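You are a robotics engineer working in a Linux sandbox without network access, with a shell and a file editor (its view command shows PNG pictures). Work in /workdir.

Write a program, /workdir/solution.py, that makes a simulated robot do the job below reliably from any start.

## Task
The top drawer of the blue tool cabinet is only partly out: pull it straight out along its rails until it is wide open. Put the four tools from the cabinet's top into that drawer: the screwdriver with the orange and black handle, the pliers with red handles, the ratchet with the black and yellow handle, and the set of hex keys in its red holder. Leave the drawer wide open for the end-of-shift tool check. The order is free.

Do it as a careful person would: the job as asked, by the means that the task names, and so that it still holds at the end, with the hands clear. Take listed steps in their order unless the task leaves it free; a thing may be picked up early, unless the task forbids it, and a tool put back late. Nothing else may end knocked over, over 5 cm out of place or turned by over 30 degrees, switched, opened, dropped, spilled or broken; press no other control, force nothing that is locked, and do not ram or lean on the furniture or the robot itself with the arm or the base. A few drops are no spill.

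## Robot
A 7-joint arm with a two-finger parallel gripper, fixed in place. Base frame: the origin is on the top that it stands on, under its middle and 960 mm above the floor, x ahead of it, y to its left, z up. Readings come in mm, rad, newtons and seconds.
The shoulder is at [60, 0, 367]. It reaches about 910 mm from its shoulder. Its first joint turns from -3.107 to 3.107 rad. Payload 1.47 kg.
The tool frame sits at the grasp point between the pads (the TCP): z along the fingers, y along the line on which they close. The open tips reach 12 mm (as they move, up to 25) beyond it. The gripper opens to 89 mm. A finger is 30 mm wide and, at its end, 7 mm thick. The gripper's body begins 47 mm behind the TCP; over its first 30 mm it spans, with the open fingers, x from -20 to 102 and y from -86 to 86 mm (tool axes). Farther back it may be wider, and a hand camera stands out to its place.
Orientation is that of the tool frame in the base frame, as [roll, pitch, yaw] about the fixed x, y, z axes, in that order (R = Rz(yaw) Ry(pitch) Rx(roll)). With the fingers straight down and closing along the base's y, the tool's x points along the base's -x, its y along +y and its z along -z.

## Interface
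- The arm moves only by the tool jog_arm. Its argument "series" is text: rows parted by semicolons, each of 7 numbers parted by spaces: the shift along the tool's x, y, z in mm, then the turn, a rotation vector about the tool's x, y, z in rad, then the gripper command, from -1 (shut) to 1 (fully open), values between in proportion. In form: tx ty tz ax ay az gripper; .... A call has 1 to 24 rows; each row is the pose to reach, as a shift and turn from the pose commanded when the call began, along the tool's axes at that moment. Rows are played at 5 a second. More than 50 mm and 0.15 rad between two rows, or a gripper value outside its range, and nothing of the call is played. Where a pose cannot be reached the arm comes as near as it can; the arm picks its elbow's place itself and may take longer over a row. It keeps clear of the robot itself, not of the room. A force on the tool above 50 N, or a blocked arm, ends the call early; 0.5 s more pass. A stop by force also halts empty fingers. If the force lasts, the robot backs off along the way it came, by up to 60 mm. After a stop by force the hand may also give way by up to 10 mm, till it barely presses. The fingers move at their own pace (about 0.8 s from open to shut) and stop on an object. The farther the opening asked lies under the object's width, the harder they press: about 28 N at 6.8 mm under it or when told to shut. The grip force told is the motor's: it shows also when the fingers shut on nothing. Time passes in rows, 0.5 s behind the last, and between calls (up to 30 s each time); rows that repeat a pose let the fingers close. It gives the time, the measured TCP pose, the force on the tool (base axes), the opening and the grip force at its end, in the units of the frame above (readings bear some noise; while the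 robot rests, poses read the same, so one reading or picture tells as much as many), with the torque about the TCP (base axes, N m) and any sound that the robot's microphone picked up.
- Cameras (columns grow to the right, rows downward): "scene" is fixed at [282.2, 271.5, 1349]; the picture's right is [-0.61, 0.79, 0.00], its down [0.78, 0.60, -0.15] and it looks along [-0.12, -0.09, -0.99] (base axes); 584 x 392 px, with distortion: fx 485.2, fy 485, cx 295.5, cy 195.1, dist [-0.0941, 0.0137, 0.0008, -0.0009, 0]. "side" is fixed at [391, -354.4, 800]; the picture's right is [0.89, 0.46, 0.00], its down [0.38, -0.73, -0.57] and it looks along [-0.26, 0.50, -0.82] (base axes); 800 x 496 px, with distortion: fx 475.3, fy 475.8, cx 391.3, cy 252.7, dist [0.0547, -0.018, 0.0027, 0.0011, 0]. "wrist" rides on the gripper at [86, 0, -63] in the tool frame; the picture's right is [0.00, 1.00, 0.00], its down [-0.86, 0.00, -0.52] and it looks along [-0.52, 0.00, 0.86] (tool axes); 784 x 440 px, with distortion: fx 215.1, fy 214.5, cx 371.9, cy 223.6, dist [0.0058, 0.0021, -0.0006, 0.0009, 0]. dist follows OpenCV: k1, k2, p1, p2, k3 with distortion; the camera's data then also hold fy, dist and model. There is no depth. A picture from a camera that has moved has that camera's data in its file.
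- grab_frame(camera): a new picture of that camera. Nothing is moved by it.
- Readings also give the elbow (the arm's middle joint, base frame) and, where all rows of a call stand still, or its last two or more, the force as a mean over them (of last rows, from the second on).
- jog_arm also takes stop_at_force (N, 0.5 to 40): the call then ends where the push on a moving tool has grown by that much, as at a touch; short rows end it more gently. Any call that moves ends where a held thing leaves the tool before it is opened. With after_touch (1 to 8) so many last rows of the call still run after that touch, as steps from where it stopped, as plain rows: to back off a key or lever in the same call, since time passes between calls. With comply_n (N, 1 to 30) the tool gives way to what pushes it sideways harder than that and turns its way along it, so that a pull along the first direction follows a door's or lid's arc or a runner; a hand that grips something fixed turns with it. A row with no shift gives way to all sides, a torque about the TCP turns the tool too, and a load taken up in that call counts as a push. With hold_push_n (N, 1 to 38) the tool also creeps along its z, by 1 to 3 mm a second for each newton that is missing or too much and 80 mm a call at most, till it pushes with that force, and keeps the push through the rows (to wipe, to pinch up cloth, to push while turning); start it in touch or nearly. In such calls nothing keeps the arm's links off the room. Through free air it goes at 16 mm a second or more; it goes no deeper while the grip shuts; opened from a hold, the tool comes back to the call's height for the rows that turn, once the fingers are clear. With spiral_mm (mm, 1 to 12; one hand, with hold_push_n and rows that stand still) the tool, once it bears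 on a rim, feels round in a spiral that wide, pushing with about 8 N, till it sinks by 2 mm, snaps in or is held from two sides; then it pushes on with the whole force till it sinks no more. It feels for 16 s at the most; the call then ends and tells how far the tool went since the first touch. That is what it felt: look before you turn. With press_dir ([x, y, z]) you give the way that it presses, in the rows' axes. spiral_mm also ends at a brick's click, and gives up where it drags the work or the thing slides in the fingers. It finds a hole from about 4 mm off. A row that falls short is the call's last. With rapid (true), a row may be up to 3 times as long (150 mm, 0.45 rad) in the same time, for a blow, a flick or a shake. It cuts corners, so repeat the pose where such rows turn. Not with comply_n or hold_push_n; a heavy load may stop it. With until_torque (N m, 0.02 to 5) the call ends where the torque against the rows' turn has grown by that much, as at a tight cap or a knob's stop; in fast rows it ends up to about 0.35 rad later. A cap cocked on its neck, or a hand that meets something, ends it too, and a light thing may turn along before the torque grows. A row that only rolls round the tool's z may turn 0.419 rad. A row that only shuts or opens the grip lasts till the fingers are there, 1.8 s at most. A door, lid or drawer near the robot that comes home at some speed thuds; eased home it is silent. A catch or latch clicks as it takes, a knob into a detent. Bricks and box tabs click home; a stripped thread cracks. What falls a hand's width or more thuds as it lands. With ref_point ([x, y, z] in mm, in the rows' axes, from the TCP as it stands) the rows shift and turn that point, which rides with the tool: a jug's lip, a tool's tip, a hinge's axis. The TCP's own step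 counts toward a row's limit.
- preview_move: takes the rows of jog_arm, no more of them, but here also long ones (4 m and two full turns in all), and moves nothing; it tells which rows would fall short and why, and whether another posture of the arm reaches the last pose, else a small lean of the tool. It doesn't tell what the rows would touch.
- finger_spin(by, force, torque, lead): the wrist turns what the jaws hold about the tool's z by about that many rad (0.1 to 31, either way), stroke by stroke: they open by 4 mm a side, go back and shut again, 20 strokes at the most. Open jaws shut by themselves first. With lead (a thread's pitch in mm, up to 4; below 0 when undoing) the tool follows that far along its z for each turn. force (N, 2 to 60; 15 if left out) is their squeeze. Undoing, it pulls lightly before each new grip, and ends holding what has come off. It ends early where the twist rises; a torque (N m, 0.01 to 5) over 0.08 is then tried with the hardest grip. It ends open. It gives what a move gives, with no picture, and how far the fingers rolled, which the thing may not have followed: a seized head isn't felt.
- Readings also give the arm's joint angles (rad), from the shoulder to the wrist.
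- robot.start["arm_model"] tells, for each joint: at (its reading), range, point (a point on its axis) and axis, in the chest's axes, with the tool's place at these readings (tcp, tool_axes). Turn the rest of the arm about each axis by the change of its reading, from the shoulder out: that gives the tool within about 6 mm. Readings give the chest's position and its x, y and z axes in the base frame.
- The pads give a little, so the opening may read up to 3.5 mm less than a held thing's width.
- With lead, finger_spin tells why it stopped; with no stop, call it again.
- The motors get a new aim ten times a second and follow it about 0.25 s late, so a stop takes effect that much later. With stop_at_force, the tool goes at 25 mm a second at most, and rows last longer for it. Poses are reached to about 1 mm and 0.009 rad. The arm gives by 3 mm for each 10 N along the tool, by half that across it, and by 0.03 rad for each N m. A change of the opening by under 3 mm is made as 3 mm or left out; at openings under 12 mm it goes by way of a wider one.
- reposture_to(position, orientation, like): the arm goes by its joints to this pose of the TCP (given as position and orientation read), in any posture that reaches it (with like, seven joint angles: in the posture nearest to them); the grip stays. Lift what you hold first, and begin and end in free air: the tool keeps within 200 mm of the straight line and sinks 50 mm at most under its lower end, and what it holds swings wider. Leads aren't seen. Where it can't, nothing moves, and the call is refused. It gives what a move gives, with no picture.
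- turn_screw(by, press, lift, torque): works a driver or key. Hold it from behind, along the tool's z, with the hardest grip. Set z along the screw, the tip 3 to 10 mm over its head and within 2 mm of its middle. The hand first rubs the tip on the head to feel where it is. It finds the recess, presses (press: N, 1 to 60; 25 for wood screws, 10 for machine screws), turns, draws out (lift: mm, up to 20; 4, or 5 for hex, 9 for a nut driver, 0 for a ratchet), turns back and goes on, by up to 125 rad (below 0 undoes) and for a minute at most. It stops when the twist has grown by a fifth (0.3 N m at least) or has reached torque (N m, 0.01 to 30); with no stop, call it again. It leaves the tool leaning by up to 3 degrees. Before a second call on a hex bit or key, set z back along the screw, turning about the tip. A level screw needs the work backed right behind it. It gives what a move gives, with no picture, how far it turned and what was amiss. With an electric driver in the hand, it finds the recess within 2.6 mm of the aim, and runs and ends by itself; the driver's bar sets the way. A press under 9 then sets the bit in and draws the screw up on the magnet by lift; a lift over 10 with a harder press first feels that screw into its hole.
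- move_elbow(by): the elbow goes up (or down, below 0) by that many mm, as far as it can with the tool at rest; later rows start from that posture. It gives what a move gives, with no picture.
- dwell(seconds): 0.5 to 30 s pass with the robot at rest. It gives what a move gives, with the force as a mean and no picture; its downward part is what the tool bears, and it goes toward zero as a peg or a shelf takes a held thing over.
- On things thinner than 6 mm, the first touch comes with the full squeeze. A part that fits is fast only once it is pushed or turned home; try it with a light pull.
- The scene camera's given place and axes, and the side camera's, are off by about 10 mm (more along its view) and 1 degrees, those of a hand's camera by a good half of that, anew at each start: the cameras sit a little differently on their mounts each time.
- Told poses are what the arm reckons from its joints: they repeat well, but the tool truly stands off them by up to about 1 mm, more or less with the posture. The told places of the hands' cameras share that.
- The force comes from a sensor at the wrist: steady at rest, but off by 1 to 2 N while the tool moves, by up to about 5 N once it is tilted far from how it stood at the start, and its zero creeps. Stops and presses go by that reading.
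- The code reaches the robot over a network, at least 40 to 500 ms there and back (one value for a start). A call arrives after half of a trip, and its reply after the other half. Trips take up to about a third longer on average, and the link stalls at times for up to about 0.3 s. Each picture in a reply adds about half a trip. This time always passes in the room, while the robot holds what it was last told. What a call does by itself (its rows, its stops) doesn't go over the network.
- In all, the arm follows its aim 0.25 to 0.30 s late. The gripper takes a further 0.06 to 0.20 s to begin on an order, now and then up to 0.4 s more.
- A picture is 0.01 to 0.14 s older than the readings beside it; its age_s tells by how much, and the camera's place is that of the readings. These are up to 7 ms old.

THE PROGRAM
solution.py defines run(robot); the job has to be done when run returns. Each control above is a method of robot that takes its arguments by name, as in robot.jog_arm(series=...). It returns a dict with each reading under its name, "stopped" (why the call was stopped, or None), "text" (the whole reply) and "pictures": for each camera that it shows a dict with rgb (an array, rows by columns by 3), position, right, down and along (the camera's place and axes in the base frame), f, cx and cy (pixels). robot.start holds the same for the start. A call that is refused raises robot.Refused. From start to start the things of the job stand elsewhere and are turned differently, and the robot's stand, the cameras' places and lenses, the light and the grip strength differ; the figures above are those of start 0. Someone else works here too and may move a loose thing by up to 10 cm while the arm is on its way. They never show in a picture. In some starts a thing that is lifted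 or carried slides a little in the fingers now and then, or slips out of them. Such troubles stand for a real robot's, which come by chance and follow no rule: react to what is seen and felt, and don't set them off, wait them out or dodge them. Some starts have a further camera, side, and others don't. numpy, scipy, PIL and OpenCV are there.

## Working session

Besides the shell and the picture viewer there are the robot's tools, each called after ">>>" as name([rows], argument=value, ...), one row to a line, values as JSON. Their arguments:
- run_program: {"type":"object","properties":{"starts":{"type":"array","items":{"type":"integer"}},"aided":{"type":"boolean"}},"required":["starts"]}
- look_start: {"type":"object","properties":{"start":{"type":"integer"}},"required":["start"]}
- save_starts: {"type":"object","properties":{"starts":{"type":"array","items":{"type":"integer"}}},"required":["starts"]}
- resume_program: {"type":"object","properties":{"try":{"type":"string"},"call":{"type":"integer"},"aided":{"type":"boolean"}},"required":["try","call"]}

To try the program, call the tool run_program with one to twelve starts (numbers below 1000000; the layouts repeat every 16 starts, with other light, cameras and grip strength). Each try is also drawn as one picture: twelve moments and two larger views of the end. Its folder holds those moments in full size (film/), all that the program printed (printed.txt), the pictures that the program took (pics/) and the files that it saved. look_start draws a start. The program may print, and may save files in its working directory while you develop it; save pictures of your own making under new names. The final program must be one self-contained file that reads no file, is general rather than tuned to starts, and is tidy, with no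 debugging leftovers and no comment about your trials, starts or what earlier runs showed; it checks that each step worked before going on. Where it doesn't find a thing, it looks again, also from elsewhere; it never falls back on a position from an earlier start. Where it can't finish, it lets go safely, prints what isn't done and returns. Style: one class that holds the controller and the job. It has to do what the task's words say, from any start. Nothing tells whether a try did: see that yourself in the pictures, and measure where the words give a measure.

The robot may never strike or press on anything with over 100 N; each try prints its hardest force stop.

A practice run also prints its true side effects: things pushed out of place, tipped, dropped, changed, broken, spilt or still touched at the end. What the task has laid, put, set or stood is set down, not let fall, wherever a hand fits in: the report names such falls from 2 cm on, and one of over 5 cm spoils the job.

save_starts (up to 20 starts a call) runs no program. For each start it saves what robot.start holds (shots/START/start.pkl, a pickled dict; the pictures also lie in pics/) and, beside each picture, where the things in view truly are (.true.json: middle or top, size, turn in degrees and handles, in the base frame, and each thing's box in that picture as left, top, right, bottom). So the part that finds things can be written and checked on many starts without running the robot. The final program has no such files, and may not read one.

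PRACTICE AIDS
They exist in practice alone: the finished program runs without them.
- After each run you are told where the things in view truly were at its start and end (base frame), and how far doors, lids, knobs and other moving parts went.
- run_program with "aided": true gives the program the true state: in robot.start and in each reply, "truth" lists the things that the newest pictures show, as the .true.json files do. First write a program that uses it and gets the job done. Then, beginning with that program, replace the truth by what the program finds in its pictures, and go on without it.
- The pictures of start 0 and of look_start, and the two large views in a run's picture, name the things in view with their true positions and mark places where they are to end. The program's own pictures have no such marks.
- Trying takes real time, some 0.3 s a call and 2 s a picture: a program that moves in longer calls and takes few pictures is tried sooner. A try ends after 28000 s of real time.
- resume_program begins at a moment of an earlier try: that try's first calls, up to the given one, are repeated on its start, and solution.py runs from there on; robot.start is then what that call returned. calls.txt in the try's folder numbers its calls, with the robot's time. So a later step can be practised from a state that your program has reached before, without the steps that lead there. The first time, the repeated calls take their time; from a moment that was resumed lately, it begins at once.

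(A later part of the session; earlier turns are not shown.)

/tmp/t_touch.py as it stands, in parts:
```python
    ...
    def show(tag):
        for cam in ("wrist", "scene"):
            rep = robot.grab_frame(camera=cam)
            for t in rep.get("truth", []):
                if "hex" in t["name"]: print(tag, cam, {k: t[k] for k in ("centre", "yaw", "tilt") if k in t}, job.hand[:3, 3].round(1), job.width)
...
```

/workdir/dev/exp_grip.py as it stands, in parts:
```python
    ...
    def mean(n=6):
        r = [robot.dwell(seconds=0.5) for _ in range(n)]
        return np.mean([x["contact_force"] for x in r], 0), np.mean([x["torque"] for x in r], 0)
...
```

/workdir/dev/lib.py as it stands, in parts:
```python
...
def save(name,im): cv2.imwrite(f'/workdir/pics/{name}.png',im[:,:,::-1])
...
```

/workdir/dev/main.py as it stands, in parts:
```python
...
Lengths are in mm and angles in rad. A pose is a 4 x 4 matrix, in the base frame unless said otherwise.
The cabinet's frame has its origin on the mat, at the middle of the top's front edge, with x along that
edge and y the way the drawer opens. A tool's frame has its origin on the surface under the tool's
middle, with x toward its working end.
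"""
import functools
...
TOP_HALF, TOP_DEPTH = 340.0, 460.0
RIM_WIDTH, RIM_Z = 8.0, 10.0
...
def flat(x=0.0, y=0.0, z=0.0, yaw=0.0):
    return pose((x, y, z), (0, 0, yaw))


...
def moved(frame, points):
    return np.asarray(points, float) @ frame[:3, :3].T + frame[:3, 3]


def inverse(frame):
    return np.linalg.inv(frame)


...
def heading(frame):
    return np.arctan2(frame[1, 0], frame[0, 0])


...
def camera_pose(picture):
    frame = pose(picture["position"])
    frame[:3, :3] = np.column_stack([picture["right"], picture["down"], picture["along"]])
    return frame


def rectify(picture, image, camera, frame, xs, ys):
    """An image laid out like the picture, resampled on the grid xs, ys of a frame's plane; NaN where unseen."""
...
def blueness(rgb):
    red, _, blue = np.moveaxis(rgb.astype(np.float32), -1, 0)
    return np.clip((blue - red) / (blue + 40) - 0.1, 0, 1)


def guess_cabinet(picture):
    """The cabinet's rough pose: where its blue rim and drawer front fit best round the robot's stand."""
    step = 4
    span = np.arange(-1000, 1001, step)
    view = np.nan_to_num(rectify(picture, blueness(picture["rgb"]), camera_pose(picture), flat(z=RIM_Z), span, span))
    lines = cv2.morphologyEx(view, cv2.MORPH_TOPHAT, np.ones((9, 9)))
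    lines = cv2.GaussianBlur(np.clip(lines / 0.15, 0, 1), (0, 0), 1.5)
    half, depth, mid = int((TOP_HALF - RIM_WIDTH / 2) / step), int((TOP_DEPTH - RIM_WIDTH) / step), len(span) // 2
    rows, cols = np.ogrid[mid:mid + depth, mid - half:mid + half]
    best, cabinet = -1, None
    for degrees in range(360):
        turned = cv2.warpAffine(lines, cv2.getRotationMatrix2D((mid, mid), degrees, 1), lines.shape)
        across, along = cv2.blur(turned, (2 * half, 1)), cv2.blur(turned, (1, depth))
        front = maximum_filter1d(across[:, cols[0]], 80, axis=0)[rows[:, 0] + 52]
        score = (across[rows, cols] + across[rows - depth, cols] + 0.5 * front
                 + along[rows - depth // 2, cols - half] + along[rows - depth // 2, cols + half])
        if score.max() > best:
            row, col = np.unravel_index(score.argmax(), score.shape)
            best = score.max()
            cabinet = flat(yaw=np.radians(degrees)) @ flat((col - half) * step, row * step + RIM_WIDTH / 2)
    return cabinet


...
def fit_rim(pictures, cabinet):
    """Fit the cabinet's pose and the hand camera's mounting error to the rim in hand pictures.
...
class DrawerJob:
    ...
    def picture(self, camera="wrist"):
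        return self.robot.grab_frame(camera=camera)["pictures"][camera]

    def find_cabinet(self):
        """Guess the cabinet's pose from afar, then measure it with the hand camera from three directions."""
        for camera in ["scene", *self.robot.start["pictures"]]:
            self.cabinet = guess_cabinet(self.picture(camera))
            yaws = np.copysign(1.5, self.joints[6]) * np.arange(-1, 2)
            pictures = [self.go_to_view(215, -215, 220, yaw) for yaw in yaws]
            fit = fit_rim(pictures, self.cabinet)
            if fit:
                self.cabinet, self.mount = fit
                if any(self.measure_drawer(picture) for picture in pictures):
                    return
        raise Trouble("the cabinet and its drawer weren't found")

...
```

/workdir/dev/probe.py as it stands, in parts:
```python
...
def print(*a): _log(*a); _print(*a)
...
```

```bash
cd /workdir; cat > /tmp/cabfit.py <<'EOF'
import sys, glob, json, os, numpy as np
sys.path.insert(0,'/workdir/dev')
import main as M
from PIL import Image
np.set_printoptions(suppress=True, linewidth=200)
MID={0:(200,209,0),1:(289,6,-45),2:(360,77,-45),3:(200,209,0),4:(360,77,-45),5:(200,209,0),6:(200,159,0),7:(360,77,-45),8:(200,209,0),9:(218,-64,-45),10:(200,209,0),11:(324,42,-45),12:(200,209,0),13:(200,209,0),14:(218,-64,-45),15:(309,-200,-90)}
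def load(p):
    d=json.load(open(p[:-4]+'.json')); d['rgb']=np.array(Image.open(p).convert('RGB')); return d
for run in sys.argv[1:]:
    k=int(run.rstrip('/').split('start')[1])%16
    x,y,a=MID[k]; T=M.flat(x,y,0,np.radians(a))@M.flat(0,1.5)
    pics=sorted(glob.glob(run+'/pics/*.png'))
    scene=load([p for p in pics if 'scene' in p][1]); wr=[load(p) for p in pics if 'wrist' in p][1:4]
    g=M.guess_cabinet(scene); D=M.inverse(T)@g
    fit=M.fit_rim(wr,g)
    if fit is None: print(run,'guess',D[:2,3].round(),'NO FIT'); continue
    c,m=fit; E=M.inverse(T)@c
    print(run,'guess',D[:2,3].round(),round(np.degrees(M.heading(D)),1),'fit',E[:2,3].round(1),round(np.degrees(M.heading(E)),2),'mount',m[:3,3].round(1),np.degrees(M.Rotation.from_matrix(m[:3,:3]).as_rotvec()).round(2),flush=True)
EOF
python3 /tmp/cabfit.py runs/036_* runs/040_*
```

```text
runs/036_start100 guess [24.  5.] -0.0 fit [2.3 0.5] -0.3 mount [ 4.  -2.5 10. ] [0.48 0.26 0.05]
runs/036_start101 guess [ -8. -14.] 0.0 fit [3.7 3.1] -0.63 mount [ 3.3  6.9 -9.7] [ 0.21  0.1  -0.  ]
runs/036_start102 guess [-4.  4.] 0.0 fit [0.4 0.9] -0.23 mount [-1.4  2.1 -3.8] [0.45 0.5  0.16]
runs/036_start103 guess [ 20. -19.] -0.0 fit [2.3 1.4] -0.53 mount [ -2.8  -0.6 -10.3] [-0.56  0.16  0.12]
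runs/036_start104 guess [4. 6.] -1.0 fit [1.9 1.4] -0.33 mount [-1.1  3.9  1.6] [-0.1  -0.6  -0.08]
runs/036_start105 guess [-19. -18.] -0.0 fit [1.2 0.7] -0.28 mount [ -0.3   5.1 -13.1] [-0.34 -0.31 -0.12]
runs/036_start106 guess [12.  6.] -1.0 fit [-1.7 -0.1] 0.28 mount [ 0.9  0.7 -7.1] [-0.11  0.64  0.08]
runs/036_start107 guess [ 13. -16.] -0.0 fit [1.7 3.1] -0.24 mount [-3.4 -0.8  5.2] [ 0.21 -0.19 -0.04]
runs/036_start108 guess [ 13. -11.] 1.0 fit [2.2 2.8] -0.32 mount [ 1.9 -0.   2.8] [-0.04  0.19  0.04]
runs/036_start109 guess [256. -90.] NO FIT
runs/036_start110 guess [15. 22.] -1.0 fit [-0.2  0.4] 0.1 mount [-0.2 -1.8 -4.8] [-0.02 -0.53 -0.08]
runs/036_start111 guess [12. -3.] -0.0 fit [0.7 1. ] -0.1 mount [-3.4  1.   2.8] [-0.23 -0.64 -0.08]
runs/040_start112 guess [ 4. 30.] 0.0 fit [-0.4  0.1] -0.17 mount [ 1.4 -0.3 -3.1] [-0.19 -0.03 -0.04]
runs/040_start113 guess [16. 14.] -0.0 fit [ 0.  -1.2] 0.17 mount [ 5.2 -0.8 -3.7] [-0.23  0.03 -0.01]
runs/040_start114 guess [-24. -15.] -0.0 fit [2.4 1.8] -0.27 mount [-4.   0.3  0.6] [-0.4  -0.49 -0.09]
runs/040_start115 guess [-12.  -3.] 1.0 fit [1.9 3.4] -0.56 mount [0.6 1.8 2.4] [0.18 0.16 0.07]
runs/040_start116 guess [-8.  1.] -0.0 fit [0.1 1.3] -0.12 mount [-0.7  0.2 -4.6] [0.51 0.35 0.15]
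runs/040_start119 guess [  4. -11.] -0.0 fit [2.3 1.3] -0.51 mount [2.5 4.9 4.7] [-0.42  0.33  0.08]
runs/040_start132 guess [-33. -12.] 1.0 fit [-1.2 -0.1] 0.05 mount [ 1.4  1.5 -1.3] [0.7  0.24 0.04]
runs/040_start135 guess [16. -7.] -0.0 fit [-1.5 -2.5] 0.64 mount [-0.1 -3.  -2.2] [0.13 0.6  0.11]
runs/040_start141 guess [-8.  1.] 1.0 fit [-1.1  0. ] 0.25 mount [ 8.2 -4.3  5.2] [-0.09 -0.   -0.06]
runs/040_start143 guess [-16.   9.] -0.0 fit [-0.3  0.4] -0.08 mount [ 6.3 -1.3 -1.8] [-0.27  0.46  0.07]
runs/040_start146 guess [ -4. -23.] -0.0 fit [0.2 1.3] 0.0 mount [-1.2 -7.5 -2.9] [ 0.28 -0.02  0.01]
runs/040_start153 guess [ 17. -22.] -0.0 fit [-0.1  1.1] 0.11 mount [ 2.6 -2.1  0.1] [-0.26 -0.11 -0.11]
```

```bash
cd /workdir; ls runs/036_start109/pics | head -24; head -24 runs/036_start109/calls.txt | tr '\n' ';'; cat > /tmp/g109.py <<'EOF'
import sys, glob, json, numpy as np, cv2
sys.path.insert(0,'/workdir/dev')
import main as M
from PIL import Image
def load(p):
    d=json.load(open(p[:-4]+'.json')); d['rgb']=np.array(Image.open(p).convert('RGB')); return d
ims=[]
for p in sorted(glob.glob('runs/036_start109/pics/*scene.png'))[1:3]:
    pic=load(p); g=M.guess_cabinet(pic); print(p,g[:2,3],np.degrees(M.heading(g)))
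    span=np.arange(-1000,1001,4)
    v=np.nan_to_num(M.rectify(pic,pic['rgb'],M.camera_pose(pic),M.flat(z=10),span,span)).astype(np.uint8).copy()
    c=M.moved(g,[(-340,0,0),(340,0,0),(340,-460,0),(-340,-460,0)])[:,:2]
    cv2.polylines(v,[((c+1000)/4).astype(np.int32)],True,(255,255,0),1)
    b=np.nan_to_num(M.rectify(pic,M.blueness(pic['rgb']),M.camera_pose(pic),M.flat(z=10),span,span))
    l=np.clip(cv2.morphologyEx(b,cv2.MORPH_TOPHAT,np.ones((9,9)))/0.15,0,1)
    ims.append(np.hstack([v,np.dstack([l*255]*3).astype(np.uint8)]))
Image.fromarray(np.vstack(ims)).save('/tmp/show.png')
EOF
python3 /tmp/g109.py
```

```text
000_scene.json
000_scene.png
000_side.json
000_side.png
000_wrist.json
000_wrist.png
001_scene.json
001_scene.png
005_wrist.json
005_wrist.png
008_wrist.json
008_wrist.png
010_wrist.json
010_wrist.png
012_scene.json
012_scene.png
015_wrist.json
015_wrist.png
017_wrist.json
017_wrist.png
020_wrist.json
020_wrist.png
021_wrist.json
021_wrist.png
1 0.4 s grab_frame;2 8.4 s jog_arm;3 11.4 s jog_arm;4 11.9 s grab_frame;5 16.1 s jog_arm;6 16.6 s grab_frame;7 20.8 s jog_arm;8 21.3 s grab_frame;9 22.5 s grab_frame;10 28.3 s jog_arm;11 28.8 s grab_frame;12 33.1 s jog_arm;13 33.5 s grab_frame;14 37.9 s jog_arm;15 38.4 s grab_frame;16 39.6 s grab_frame;17 46.0 s jog_arm;18 46.6 s grab_frame;19 50.3 s jog_arm;20 50.9 s grab_frame;21 54.5 s jog_arm;22 55.0 s grab_frame;23 56.3 s preview_move;24 60.3 s jog_arm;runs/036_start109/pics/001_scene.png [456.47098536 120.14257997] -91.99999999999999
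runs/036_start109/pics/012_scene.png [454.16506623 120.09201727] -91.0
```

View /tmp/show.png

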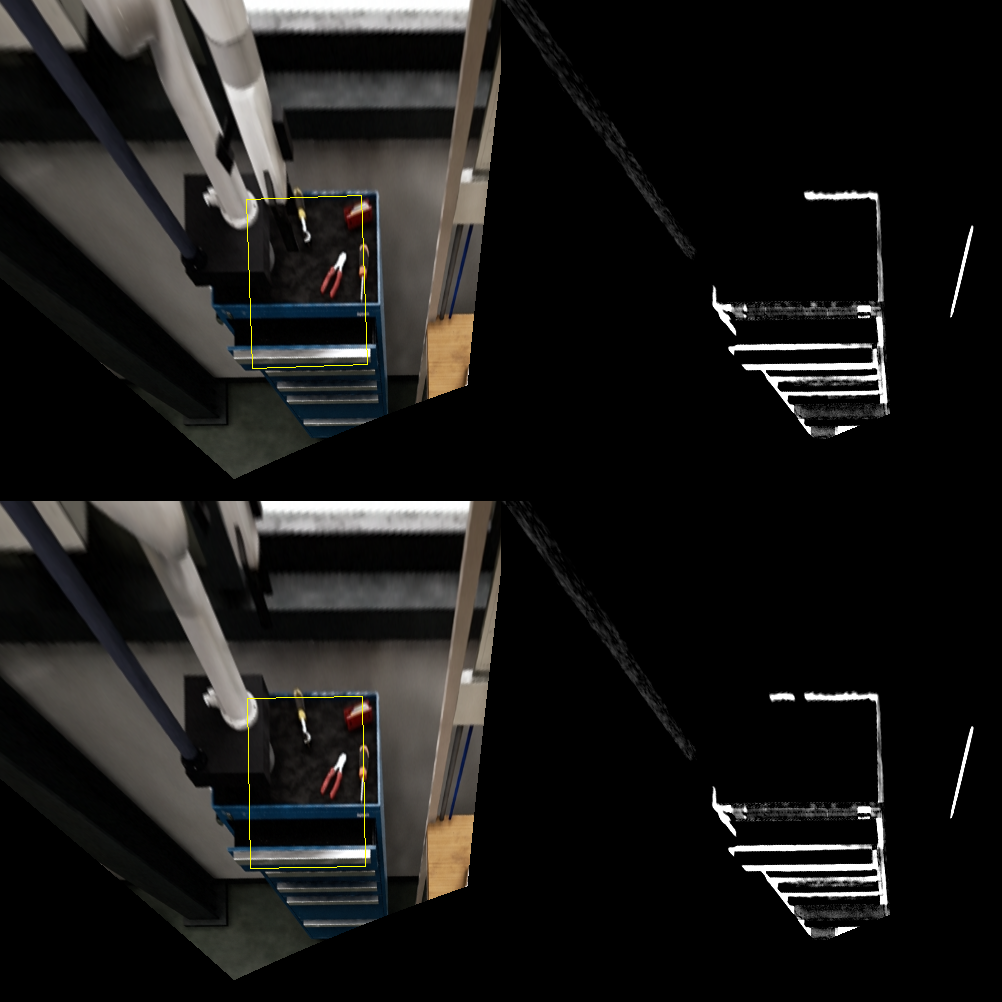

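>>> save_starts(starts=[109,200,201,202,203,204,205,206,207,208,209,210,211,212,213,214,215,216,217,218])

```text
shots/109: start.pkl, pics/000_scene.true.json, pics/000_wrist.true.json, pics/000_side.true.json
shots/200: start.pkl, pics/000_scene.true.json, pics/000_wrist.true.json, pics/000_side.true.json
shots/201: start.pkl, pics/000_scene.true.json, pics/000_wrist.true.json, pics/000_side.true.json
shots/202: start.pkl, pics/000_scene.true.json, pics/000_wrist.true.json, pics/000_side.true.json
shots/203: start.pkl, pics/000_scene.true.json, pics/000_wrist.true.json, pics/000_side.true.json
shots/204: start.pkl, pics/000_scene.true.json, pics/000_wrist.true.json, pics/000_side.true.json
shots/205: start.pkl, pics/000_scene.true.json, pics/000_wrist.true.json, pics/000_side.true.json
shots/206: start.pkl, pics/000_scene.true.json, pics/000_wrist.true.json, pics/000_side.true.json
shots/207: start.pkl, pics/000_scene.true.json, pics/000_wrist.true.json, pics/000_side.true.json
shots/208: start.pkl, pics/000_scene.true.json, pics/000_wrist.true.json, pics/000_side.true.json
shots/209: start.pkl, pics/000_scene.true.json, pics/000_wrist.true.json, pics/000_side.true.json
shots/210: start.pkl, pics/000_scene.true.json, pics/000_wrist.true.json, pics/000_side.true.json
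shots/211: start.pkl, pics/000_scene.true.json, pics/000_wrist.true.json, pics/000_side.true.json
shots/212: start.pkl, pics/000_scene.true.json, pics/000_wrist.true.json, pics/000_side.true.json
shots/213: start.pkl, pics/000_scene.true.json, pics/000_wrist.true.json, pics/000_side.true.json
shots/214: start.pkl, pics/000_scene.true.json, pics/000_wrist.true.json, pics/000_side.true.json
shots/215: start.pkl, pics/000_scene.true.json, pics/000_wrist.true.json, pics/000_side.true.json
shots/216: start.pkl, pics/000_scene.true.json, pics/000_wrist.true.json, pics/000_side.true.json
shots/217: start.pkl, pics/000_scene.true.json, pics/000_wrist.true.json, pics/000_side.true.json
shots/218: start.pkl, pics/000_scene.true.json, pics/000_wrist.true.json, pics/000_side.true.json
```

```bash
cd /workdir; ls shots | wc -l; ls shots/200 shots/200/pics
```

```text
76
shots/200:
pics
start.pkl

shots/200/pics:
000_scene.json
000_scene.png
000_scene.true.json
000_side.json
000_side.png
000_side.true.json
000_wrist.json
000_wrist.png
000_wrist.true.json
```

>>> save_starts(starts=[219,220,221,222,223,224,225,226,227,228,229,230,231,232,233,234,235,236,237,238])

```text
shots/219: start.pkl, pics/000_scene.true.json, pics/000_wrist.true.json, pics/000_side.true.json
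shots/220: start.pkl, pics/000_scene.true.json, pics/000_wrist.true.json, pics/000_side.true.json
shots/221: start.pkl, pics/000_scene.true.json, pics/000_wrist.true.json, pics/000_side.true.json
shots/222: start.pkl, pics/000_scene.true.json, pics/000_wrist.true.json, pics/000_side.true.json
shots/223: start.pkl, pics/000_scene.true.json, pics/000_wrist.true.json, pics/000_side.true.json
shots/224: start.pkl, pics/000_scene.true.json, pics/000_wrist.true.json, pics/000_side.true.json
shots/225: start.pkl, pics/000_scene.true.json, pics/000_wrist.true.json, pics/000_side.true.json
shots/226: start.pkl, pics/000_scene.true.json, pics/000_wrist.true.json, pics/000_side.true.json
shots/227: start.pkl, pics/000_scene.true.json, pics/000_wrist.true.json, pics/000_side.true.json
shots/228: start.pkl, pics/000_scene.true.json, pics/000_wrist.true.json, pics/000_side.true.json
shots/229: start.pkl, pics/000_scene.true.json, pics/000_wrist.true.json, pics/000_side.true.json
shots/230: start.pkl, pics/000_scene.true.json, pics/000_wrist.true.json, pics/000_side.true.json
shots/231: start.pkl, pics/000_scene.true.json, pics/000_wrist.true.json, pics/000_side.true.json
shots/232: start.pkl, pics/000_scene.true.json, pics/000_wrist.true.json, pics/000_side.true.json
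shots/233: start.pkl, pics/000_scene.true.json, pics/000_wrist.true.json, pics/000_side.true.json
shots/234: start.pkl, pics/000_scene.true.json, pics/000_wrist.true.json, pics/000_side.true.json
shots/235: start.pkl, pics/000_scene.true.json, pics/000_wrist.true.json, pics/000_side.true.json
shots/236: start.pkl, pics/000_scene.true.json, pics/000_wrist.true.json, pics/000_side.true.json
shots/237: start.pkl, pics/000_scene.true.json, pics/000_wrist.true.json, pics/000_side.true.json
shots/238: start.pkl, pics/000_scene.true.json, pics/000_wrist.true.json, pics/000_side.true.json
```

>>> save_starts(starts=[239,240,241,242,243,244,245,246,247,248,249,250,251,252,253,254,255,256,257,258])

```text
shots/239: start.pkl, pics/000_scene.true.json, pics/000_wrist.true.json, pics/000_side.true.json
shots/240: start.pkl, pics/000_scene.true.json, pics/000_wrist.true.json, pics/000_side.true.json
shots/241: start.pkl, pics/000_scene.true.json, pics/000_wrist.true.json, pics/000_side.true.json
shots/242: start.pkl, pics/000_scene.true.json, pics/000_wrist.true.json, pics/000_side.true.json
shots/243: start.pkl, pics/000_scene.true.json, pics/000_wrist.true.json, pics/000_side.true.json
shots/244: start.pkl, pics/000_scene.true.json, pics/000_wrist.true.json, pics/000_side.true.json
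shots/245: start.pkl, pics/000_scene.true.json, pics/000_wrist.true.json, pics/000_side.true.json
shots/246: start.pkl, pics/000_scene.true.json, pics/000_wrist.true.json, pics/000_side.true.json
shots/247: start.pkl, pics/000_scene.true.json, pics/000_wrist.true.json, pics/000_side.true.json
shots/248: start.pkl, pics/000_scene.true.json, pics/000_wrist.true.json, pics/000_side.true.json
shots/249: start.pkl, pics/000_scene.true.json, pics/000_wrist.true.json, pics/000_side.true.json
shots/250: start.pkl, pics/000_scene.true.json, pics/000_wrist.true.json, pics/000_side.true.json
shots/251: start.pkl, pics/000_scene.true.json, pics/000_wrist.true.json, pics/000_side.true.json
shots/252: start.pkl, pics/000_scene.true.json, pics/000_wrist.true.json, pics/000_side.true.json
shots/253: start.pkl, pics/000_scene.true.json, pics/000_wrist.true.json, pics/000_side.true.json
shots/254: start.pkl, pics/000_scene.true.json, pics/000_wrist.true.json, pics/000_side.true.json
shots/255: start.pkl, pics/000_scene.true.json, pics/000_wrist.true.json, pics/000_side.true.json
shots/256: start.pkl, pics/000_scene.true.json, pics/000_wrist.true.json, pics/000_side.true.json
shots/257: start.pkl, pics/000_scene.true.json, pics/000_wrist.true.json, pics/000_side.true.json
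shots/258: start.pkl, pics/000_scene.true.json, pics/000_wrist.true.json, pics/000_side.true.json
```

>>> save_starts(starts=[259,260,261,262,263,264,265,266,267,268,269,270,271,272,273,274,275,276,277,278])

```text
shots/259: start.pkl, pics/000_scene.true.json, pics/000_wrist.true.json, pics/000_side.true.json
shots/260: start.pkl, pics/000_scene.true.json, pics/000_wrist.true.json, pics/000_side.true.json
shots/261: start.pkl, pics/000_scene.true.json, pics/000_wrist.true.json, pics/000_side.true.json
shots/262: start.pkl, pics/000_scene.true.json, pics/000_wrist.true.json, pics/000_side.true.json
shots/263: start.pkl, pics/000_scene.true.json, pics/000_wrist.true.json, pics/000_side.true.json
shots/264: start.pkl, pics/000_scene.true.json, pics/000_wrist.true.json, pics/000_side.true.json
shots/265: start.pkl, pics/000_scene.true.json, pics/000_wrist.true.json, pics/000_side.true.json
shots/266: start.pkl, pics/000_scene.true.json, pics/000_wrist.true.json, pics/000_side.true.json
shots/267: start.pkl, pics/000_scene.true.json, pics/000_wrist.true.json, pics/000_side.true.json
shots/268: start.pkl, pics/000_scene.true.json, pics/000_wrist.true.json, pics/000_side.true.json
shots/269: start.pkl, pics/000_scene.true.json, pics/000_wrist.true.json, pics/000_side.true.json
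shots/270: start.pkl, pics/000_scene.true.json, pics/000_wrist.true.json, pics/000_side.true.json
shots/271: start.pkl, pics/000_scene.true.json, pics/000_wrist.true.json, pics/000_side.true.json
shots/272: start.pkl, pics/000_scene.true.json, pics/000_wrist.true.json, pics/000_side.true.json
shots/273: start.pkl, pics/000_scene.true.json, pics/000_wrist.true.json, pics/000_side.true.json
shots/274: start.pkl, pics/000_scene.true.json, pics/000_wrist.true.json, pics/000_side.true.json
shots/275: start.pkl, pics/000_scene.true.json, pics/000_wrist.true.json, pics/000_side.true.json
shots/276: start.pkl, pics/000_scene.true.json, pics/000_wrist.true.json, pics/000_side.true.json
shots/277: start.pkl, pics/000_scene.true.json, pics/000_wrist.true.json, pics/000_side.true.json
shots/278: start.pkl, pics/000_scene.true.json, pics/000_wrist.true.json, pics/000_side.true.json
```

>>> save_starts(starts=[279,280,281,282,283,284,285,286,287,288,289,290,291,292,293,294,295,296,297,298])

```text
shots/279: start.pkl, pics/000_scene.true.json, pics/000_wrist.true.json, pics/000_side.true.json
shots/280: start.pkl, pics/000_scene.true.json, pics/000_wrist.true.json, pics/000_side.true.json
shots/281: start.pkl, pics/000_scene.true.json, pics/000_wrist.true.json, pics/000_side.true.json
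shots/282: start.pkl, pics/000_scene.true.json, pics/000_wrist.true.json, pics/000_side.true.json
shots/283: start.pkl, pics/000_scene.true.json, pics/000_wrist.true.json, pics/000_side.true.json
shots/284: start.pkl, pics/000_scene.true.json, pics/000_wrist.true.json, pics/000_side.true.json
shots/285: start.pkl, pics/000_scene.true.json, pics/000_wrist.true.json, pics/000_side.true.json
shots/286: start.pkl, pics/000_scene.true.json, pics/000_wrist.true.json, pics/000_side.true.json
shots/287: start.pkl, pics/000_scene.true.json, pics/000_wrist.true.json, pics/000_side.true.json
shots/288: start.pkl, pics/000_scene.true.json, pics/000_wrist.true.json, pics/000_side.true.json
shots/289: start.pkl, pics/000_scene.true.json, pics/000_wrist.true.json, pics/000_side.true.json
shots/290: start.pkl, pics/000_scene.true.json, pics/000_wrist.true.json, pics/000_side.true.json
shots/291: start.pkl, pics/000_scene.true.json, pics/000_wrist.true.json, pics/000_side.true.json
shots/292: start.pkl, pics/000_scene.true.json, pics/000_wrist.true.json, pics/000_side.true.json
shots/293: start.pkl, pics/000_scene.true.json, pics/000_wrist.true.json, pics/000_side.true.json
shots/294: start.pkl, pics/000_scene.true.json, pics/000_wrist.true.json, pics/000_side.true.json
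shots/295: start.pkl, pics/000_scene.true.json, pics/000_wrist.true.json, pics/000_side.true.json
shots/296: start.pkl, pics/000_scene.true.json, pics/000_wrist.true.json, pics/000_side.true.json
shots/297: start.pkl, pics/000_scene.true.json, pics/000_wrist.true.json, pics/000_side.true.json
shots/298: start.pkl, pics/000_scene.true.json, pics/000_wrist.true.json, pics/000_side.true.json
```

```bash
cd /workdir; cat > /tmp/gd.py <<'EOF'
import sys, glob, json, os, numpy as np, cv2
sys.path.insert(0,'/workdir/dev')
import main as M
from PIL import Image
np.set_printoptions(suppress=True, linewidth=200)
MID={0:(200,209,0),1:(289,6,-45),2:(360,77,-45),3:(200,209,0),4:(360,77,-45),5:(200,209,0),6:(200,159,0),7:(360,77,-45),8:(200,209,0),9:(218,-64,-45),10:(200,209,0),11:(324,42,-45),12:(200,209,0),13:(200,209,0),14:(218,-64,-45),15:(309,-200,-90)}
def load(p):
    d=json.load(open(p[:-4]+'.json')); d['rgb']=np.array(Image.open(p).convert('RGB')); return d
def truth(k):
    x,y,a=MID[k%16]; return M.flat(x,y,0,np.radians(a))@M.flat(0,1.5)
def starts():
    out={int(os.path.basename(d)):d for d in glob.glob('/workdir/shots/*')}
    for d in glob.glob('/workdir/runs/0[34][06]_start1[0-9][0-9]'): out.setdefault(int(d.split('start')[1]),d)
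    return sorted(out.items())
def pics(d): return {c:load(f'{d}/pics/000_{c}.png') for c in ('scene','side','wrist') if os.path.exists(f'{d}/pics/000_{c}.png')}
def err(k,g):
    D=M.inverse(truth(k))@g; return np.hypot(*D[:2,3]), np.degrees(M.heading(D))
def ok(k,g):
    e,a=err(k,g); return e<55 and abs(a)<5
EOF
cat > /tmp/g0.py <<'EOF'
from gd import *
from multiprocessing import Pool
cv2.setNumThreads(1)
def f(kd):
    k,d=kd; P=pics(d); return k,{c:ok(k,M.guess_cabinet(p)) for c,p in P.items()}
with Pool(2) as p: R=p.map(f,starts())
for c in 'scene','side','wrist':
    print(c,sum(c in r for k,r in R),'bad',[k for k,r in R if c in r and not r[c]])
EOF
cd /tmp; time python3 g0.py
```

```text
scene 179 bad [109]
side 179 bad [53, 54, 204, 231, 273, 277]
wrist 179 bad [15, 207, 273]
real	7m49.246s
user	14m45.576s
sys	0m5.528s
```

```bash
cd /tmp; cat > /tmp/g1.py <<'EOF'
from gd import *
from multiprocessing import Pool
from scipy.ndimage import maximum_filter1d
cv2.setNumThreads(1)
step=4; span=np.arange(-1000,1001,step)
def lines_of(pic,k):
    view=np.nan_to_num(M.rectify(pic,M.blueness(pic["rgb"]),M.camera_pose(pic),M.flat(z=10),span,span))
    return np.clip(cv2.morphologyEx(view,cv2.MORPH_TOPHAT,np.ones((k,k)))/0.15,0,1)
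def guess(lines,T):
    lines=cv2.GaussianBlur(lines,(0,0),1.5)
    half,depth,mid=int(336/step),int(452/step),len(span)//2
    rows,cols=np.ogrid[mid:mid+depth,mid-half:mid+half]
    res=[]
    base=int(round(np.degrees(M.heading(T))))
    for degrees in [base+q+d for q in (0,90,180,270) for d in range(-3,4)]+[base+q+d for q in (0,90,180,270) for d in range(8,85,6)]:
        turned=cv2.warpAffine(lines,cv2.getRotationMatrix2D((mid,mid),degrees,1),lines.shape)
        across,along=cv2.blur(turned,(2*half,1)),cv2.blur(turned,(1,depth))
        front=maximum_filter1d(across[:,cols[0]],80,axis=0)[rows[:,0]+52]
        score=across[rows,cols]+across[rows-depth,cols]+0.5*front+along[rows-depth//2,cols-half]+along[rows-depth//2,cols+half]
        row,col=np.unravel_index(score.argmax(),score.shape)
        res.append((score.max(),M.flat(yaw=np.radians(degrees))@M.flat((col-half)*step,row*step+4)))
    return res
def f(kd):
    k,d=kd; P=pics(d); out={}
    for kk in 9,15:
        L={c:lines_of(p,kk) for c,p in P.items()}
        for group in ('scene',),('scene','wrist'),('scene','wrist','side'):
            res=guess(np.mean([L[c] for c in group],0),truth(k))
            good=max([s for s,g in res if ok(k,g)],default=0); bad=max(s for s,g in res if abs(err(k,g)[1])>6)
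            g=max(res,key=lambda r:r[0])[1]
            out[kk,group]=(good/bad,*err(k,g))
    return k,out
with Pool(2) as p: R=p.map(f,starts())
for key in R[0][1]:
    v=np.array([r[key] for k,r in R]); o=np.argsort(v[:,0])[:5]
    print(key,'worst margins',[(R[i][0],round(float(v[i,0]),2)) for i in o],'median',np.median(v[:,0]).round(2),'err max',np.sort(v[:,1])[-3:].round(),np.sort(abs(v[:,2]))[-2:].round())
EOF
time python3 g1.py
```

```text
(9, ('scene',)) worst margins [(109, 0.89), (201, 1.05), (280, 1.05), (116, 1.07), (294, 1.08)] median 1.17 err max [ 36.  37. 272.] [ 2. 92.]
(9, ('scene', 'wrist')) worst margins [(274, 0.99), (250, 1.06), (201, 1.07), (286, 1.08), (0, 1.09)] median 1.15 err max [ 35.  36. 359.] [  2. 180.]
(9, ('scene', 'wrist', 'side')) worst margins [(224, 1.04), (42, 1.06), (44, 1.06), (237, 1.06), (218, 1.06)] median 1.13 err max [32. 34. 50.] [2. 2.]
(15, ('scene',)) worst margins [(201, 1.04), (280, 1.05), (116, 1.07), (294, 1.08), (0, 1.08)] median 1.17 err max [36. 37. 38.] [2. 2.]
(15, ('scene', 'wrist')) worst margins [(274, 0.99), (250, 1.06), (201, 1.07), (286, 1.08), (0, 1.09)] median 1.15 err max [ 35.  36. 359.] [  2. 180.]
(15, ('scene', 'wrist', 'side')) worst margins [(224, 1.04), (112, 1.05), (42, 1.05), (201, 1.05), (231, 1.05)] median 1.12 err max [32. 34. 50.] [2. 2.]
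real	3m59.966s
user	7m35.640s
sys	0m10.765s
```

```bash
cd /workdir; python3 - <<'EOF'
p='/workdir/dev/main.py'
s=open(p).read()
def rep(a,b):
    global s
    assert s.count(a)==1,(s.count(a),a)
    s=s.replace(a,b)
rep('''def guess_cabinet(picture):
    """The cabinet's rough pose: where its blue rim and drawer front fit best round the robot's stand."""
    step = 4
    span = np.arange(-1000, 1001, step)
    view = np.nan_to_num(rectify(picture, blueness(picture["rgb"]), camera_pose(picture), flat(z=RIM_Z), span, span))
    lines = cv2.morphologyEx(view, cv2.MORPH_TOPHAT, np.ones((9, 9)))
    lines = cv2.GaussianBlur(np.clip(lines / 0.15, 0, 1), (0, 0), 1.5)
    half, depth, mid = int((TOP_HALF - RIM_WIDTH / 2) / step), int((TOP_DEPTH - RIM_WIDTH) / step), len(span) // 2
    rows, cols = np.ogrid[mid:mid + depth, mid - half:mid + half]
''','''def blue_lines(picture, span):
    """How clearly a picture shows narrow blue stripes, on a square grid at the height of the rim."""
    view = np.nan_to_num(rectify(picture, blueness(picture["rgb"]), camera_pose(picture), flat(z=RIM_Z), span, span))
    return np.clip(cv2.morphologyEx(view, cv2.MORPH_TOPHAT, np.ones((15, 15))) / 0.15, 0, 1)


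def guess_cabinet(pictures):
    """The cabinet's rough pose: where its blue rim and drawer front fit best round the robot's stand."""
    step = 4
    span = np.arange(-1000, 1001, step)
    lines = cv2.GaussianBlur(sum(blue_lines(picture, span) for picture in pictures), (0, 0), 1.5)
    half, depth, mid = int((TOP_HALF - RIM_WIDTH / 2) / step), int((TOP_DEPTH - RIM_WIDTH) / step), len(span) // 2
    rows, cols = np.ogrid[mid:mid + depth, mid:mid + half]
''')
rep('''            cabinet = flat(yaw=np.radians(degrees)) @ flat((col - half) * step, row * step + RIM_WIDTH / 2)''',
    '''            cabinet = flat(yaw=np.radians(degrees)) @ flat(col * step, row * step + RIM_WIDTH / 2)''')
rep('''        for camera in ["scene", *self.robot.start["pictures"]]:
            self.cabinet = guess_cabinet(self.picture(camera))
''','''        cameras = list(self.robot.start["pictures"])
        for group in cameras, *([camera] for camera in cameras):
            self.cabinet = guess_cabinet([self.picture(camera) for camera in group])
''')
rep('''The cabinet's frame has its origin on the mat, at the middle of the top's front edge, with x along that
edge and y the way the drawer opens. A tool's frame has its origin on the surface under the tool's
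middle, with x toward its working end.
''','''The cabinet's frame has its origin on the mat, at the middle of the top's front edge, with x along that
edge, away from the end that bears the robot's stand, and y the way the drawer opens. A tool's frame has
its origin on the surface under the tool's middle, with x toward its working end.
''')
open(p,'w').write(s)
g=open('/tmp/g1.py').read().replace("mid-half:mid+half","mid:mid+half").replace("(col-half)*step","col*step").replace("for kk in 9,15:","for kk in 15,:").replace("('scene',),(","('scene',),('side',),('wrist',),(")
open('/tmp/g1.py','w').write(g)
EOF
cd /tmp; time python3 g1.py
```

```text
(15, ('scene',)) worst margins [(280, 1.21), (54, 1.22), (240, 1.24), (8, 1.27), (286, 1.28)] median 1.86 err max [36. 37. 38.] [2. 2.]
(15, ('side',)) worst margins [(233, 1.1), (102, 1.13), (273, 1.16), (254, 1.18), (281, 1.19)] median 1.78 err max [ 47.  57. 250.] [1. 3.]
(15, ('wrist',)) worst margins [(15, 0.0), (273, 0.0), (207, 0.82), (6, 1.06), (41, 1.07)] median 1.57 err max [276. 296. 305.] [90. 90.]
(15, ('scene', 'wrist')) worst margins [(286, 1.27), (240, 1.35), (274, 1.35), (265, 1.37), (238, 1.38)] median 1.78 err max [35. 35. 36.] [2. 2.]
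(15, ('scene', 'wrist', 'side')) worst margins [(109, 1.27), (219, 1.27), (50, 1.29), (281, 1.29), (260, 1.33)] median 1.72 err max [32. 34. 50.] [2. 2.]
real	2m48.404s
user	5m19.185s
sys	0m5.861s
```

```bash
cd /workdir; awk 'length>120{print FILENAME": "FNR": "length}' dev/main.py; cp dev/main.py solution.py; cp dev/main.py dev/main_v6.py; sed -i 's/guess_cabinet(scene)/guess_cabinet([scene])/' /tmp/cabfit.py; cd /tmp; python3 -c "
from gd import *
for k in 109,274,15,9:
    print(k, err(k, M.guess_cabinet(list(pics(f'/workdir/shots/{k}').values()))))
"
```

```text
109 (np.float64(10.336018347997099), np.float64(2.0))
274 (np.float64(8.247721917826745), np.float64(-3.916629856430167e-15))
15 (np.float64(12.093386622447873), np.float64(-2.5444437451708134e-14))
9 (np.float64(2.467477593881579), np.float64(-3.916629856430167e-15))
```

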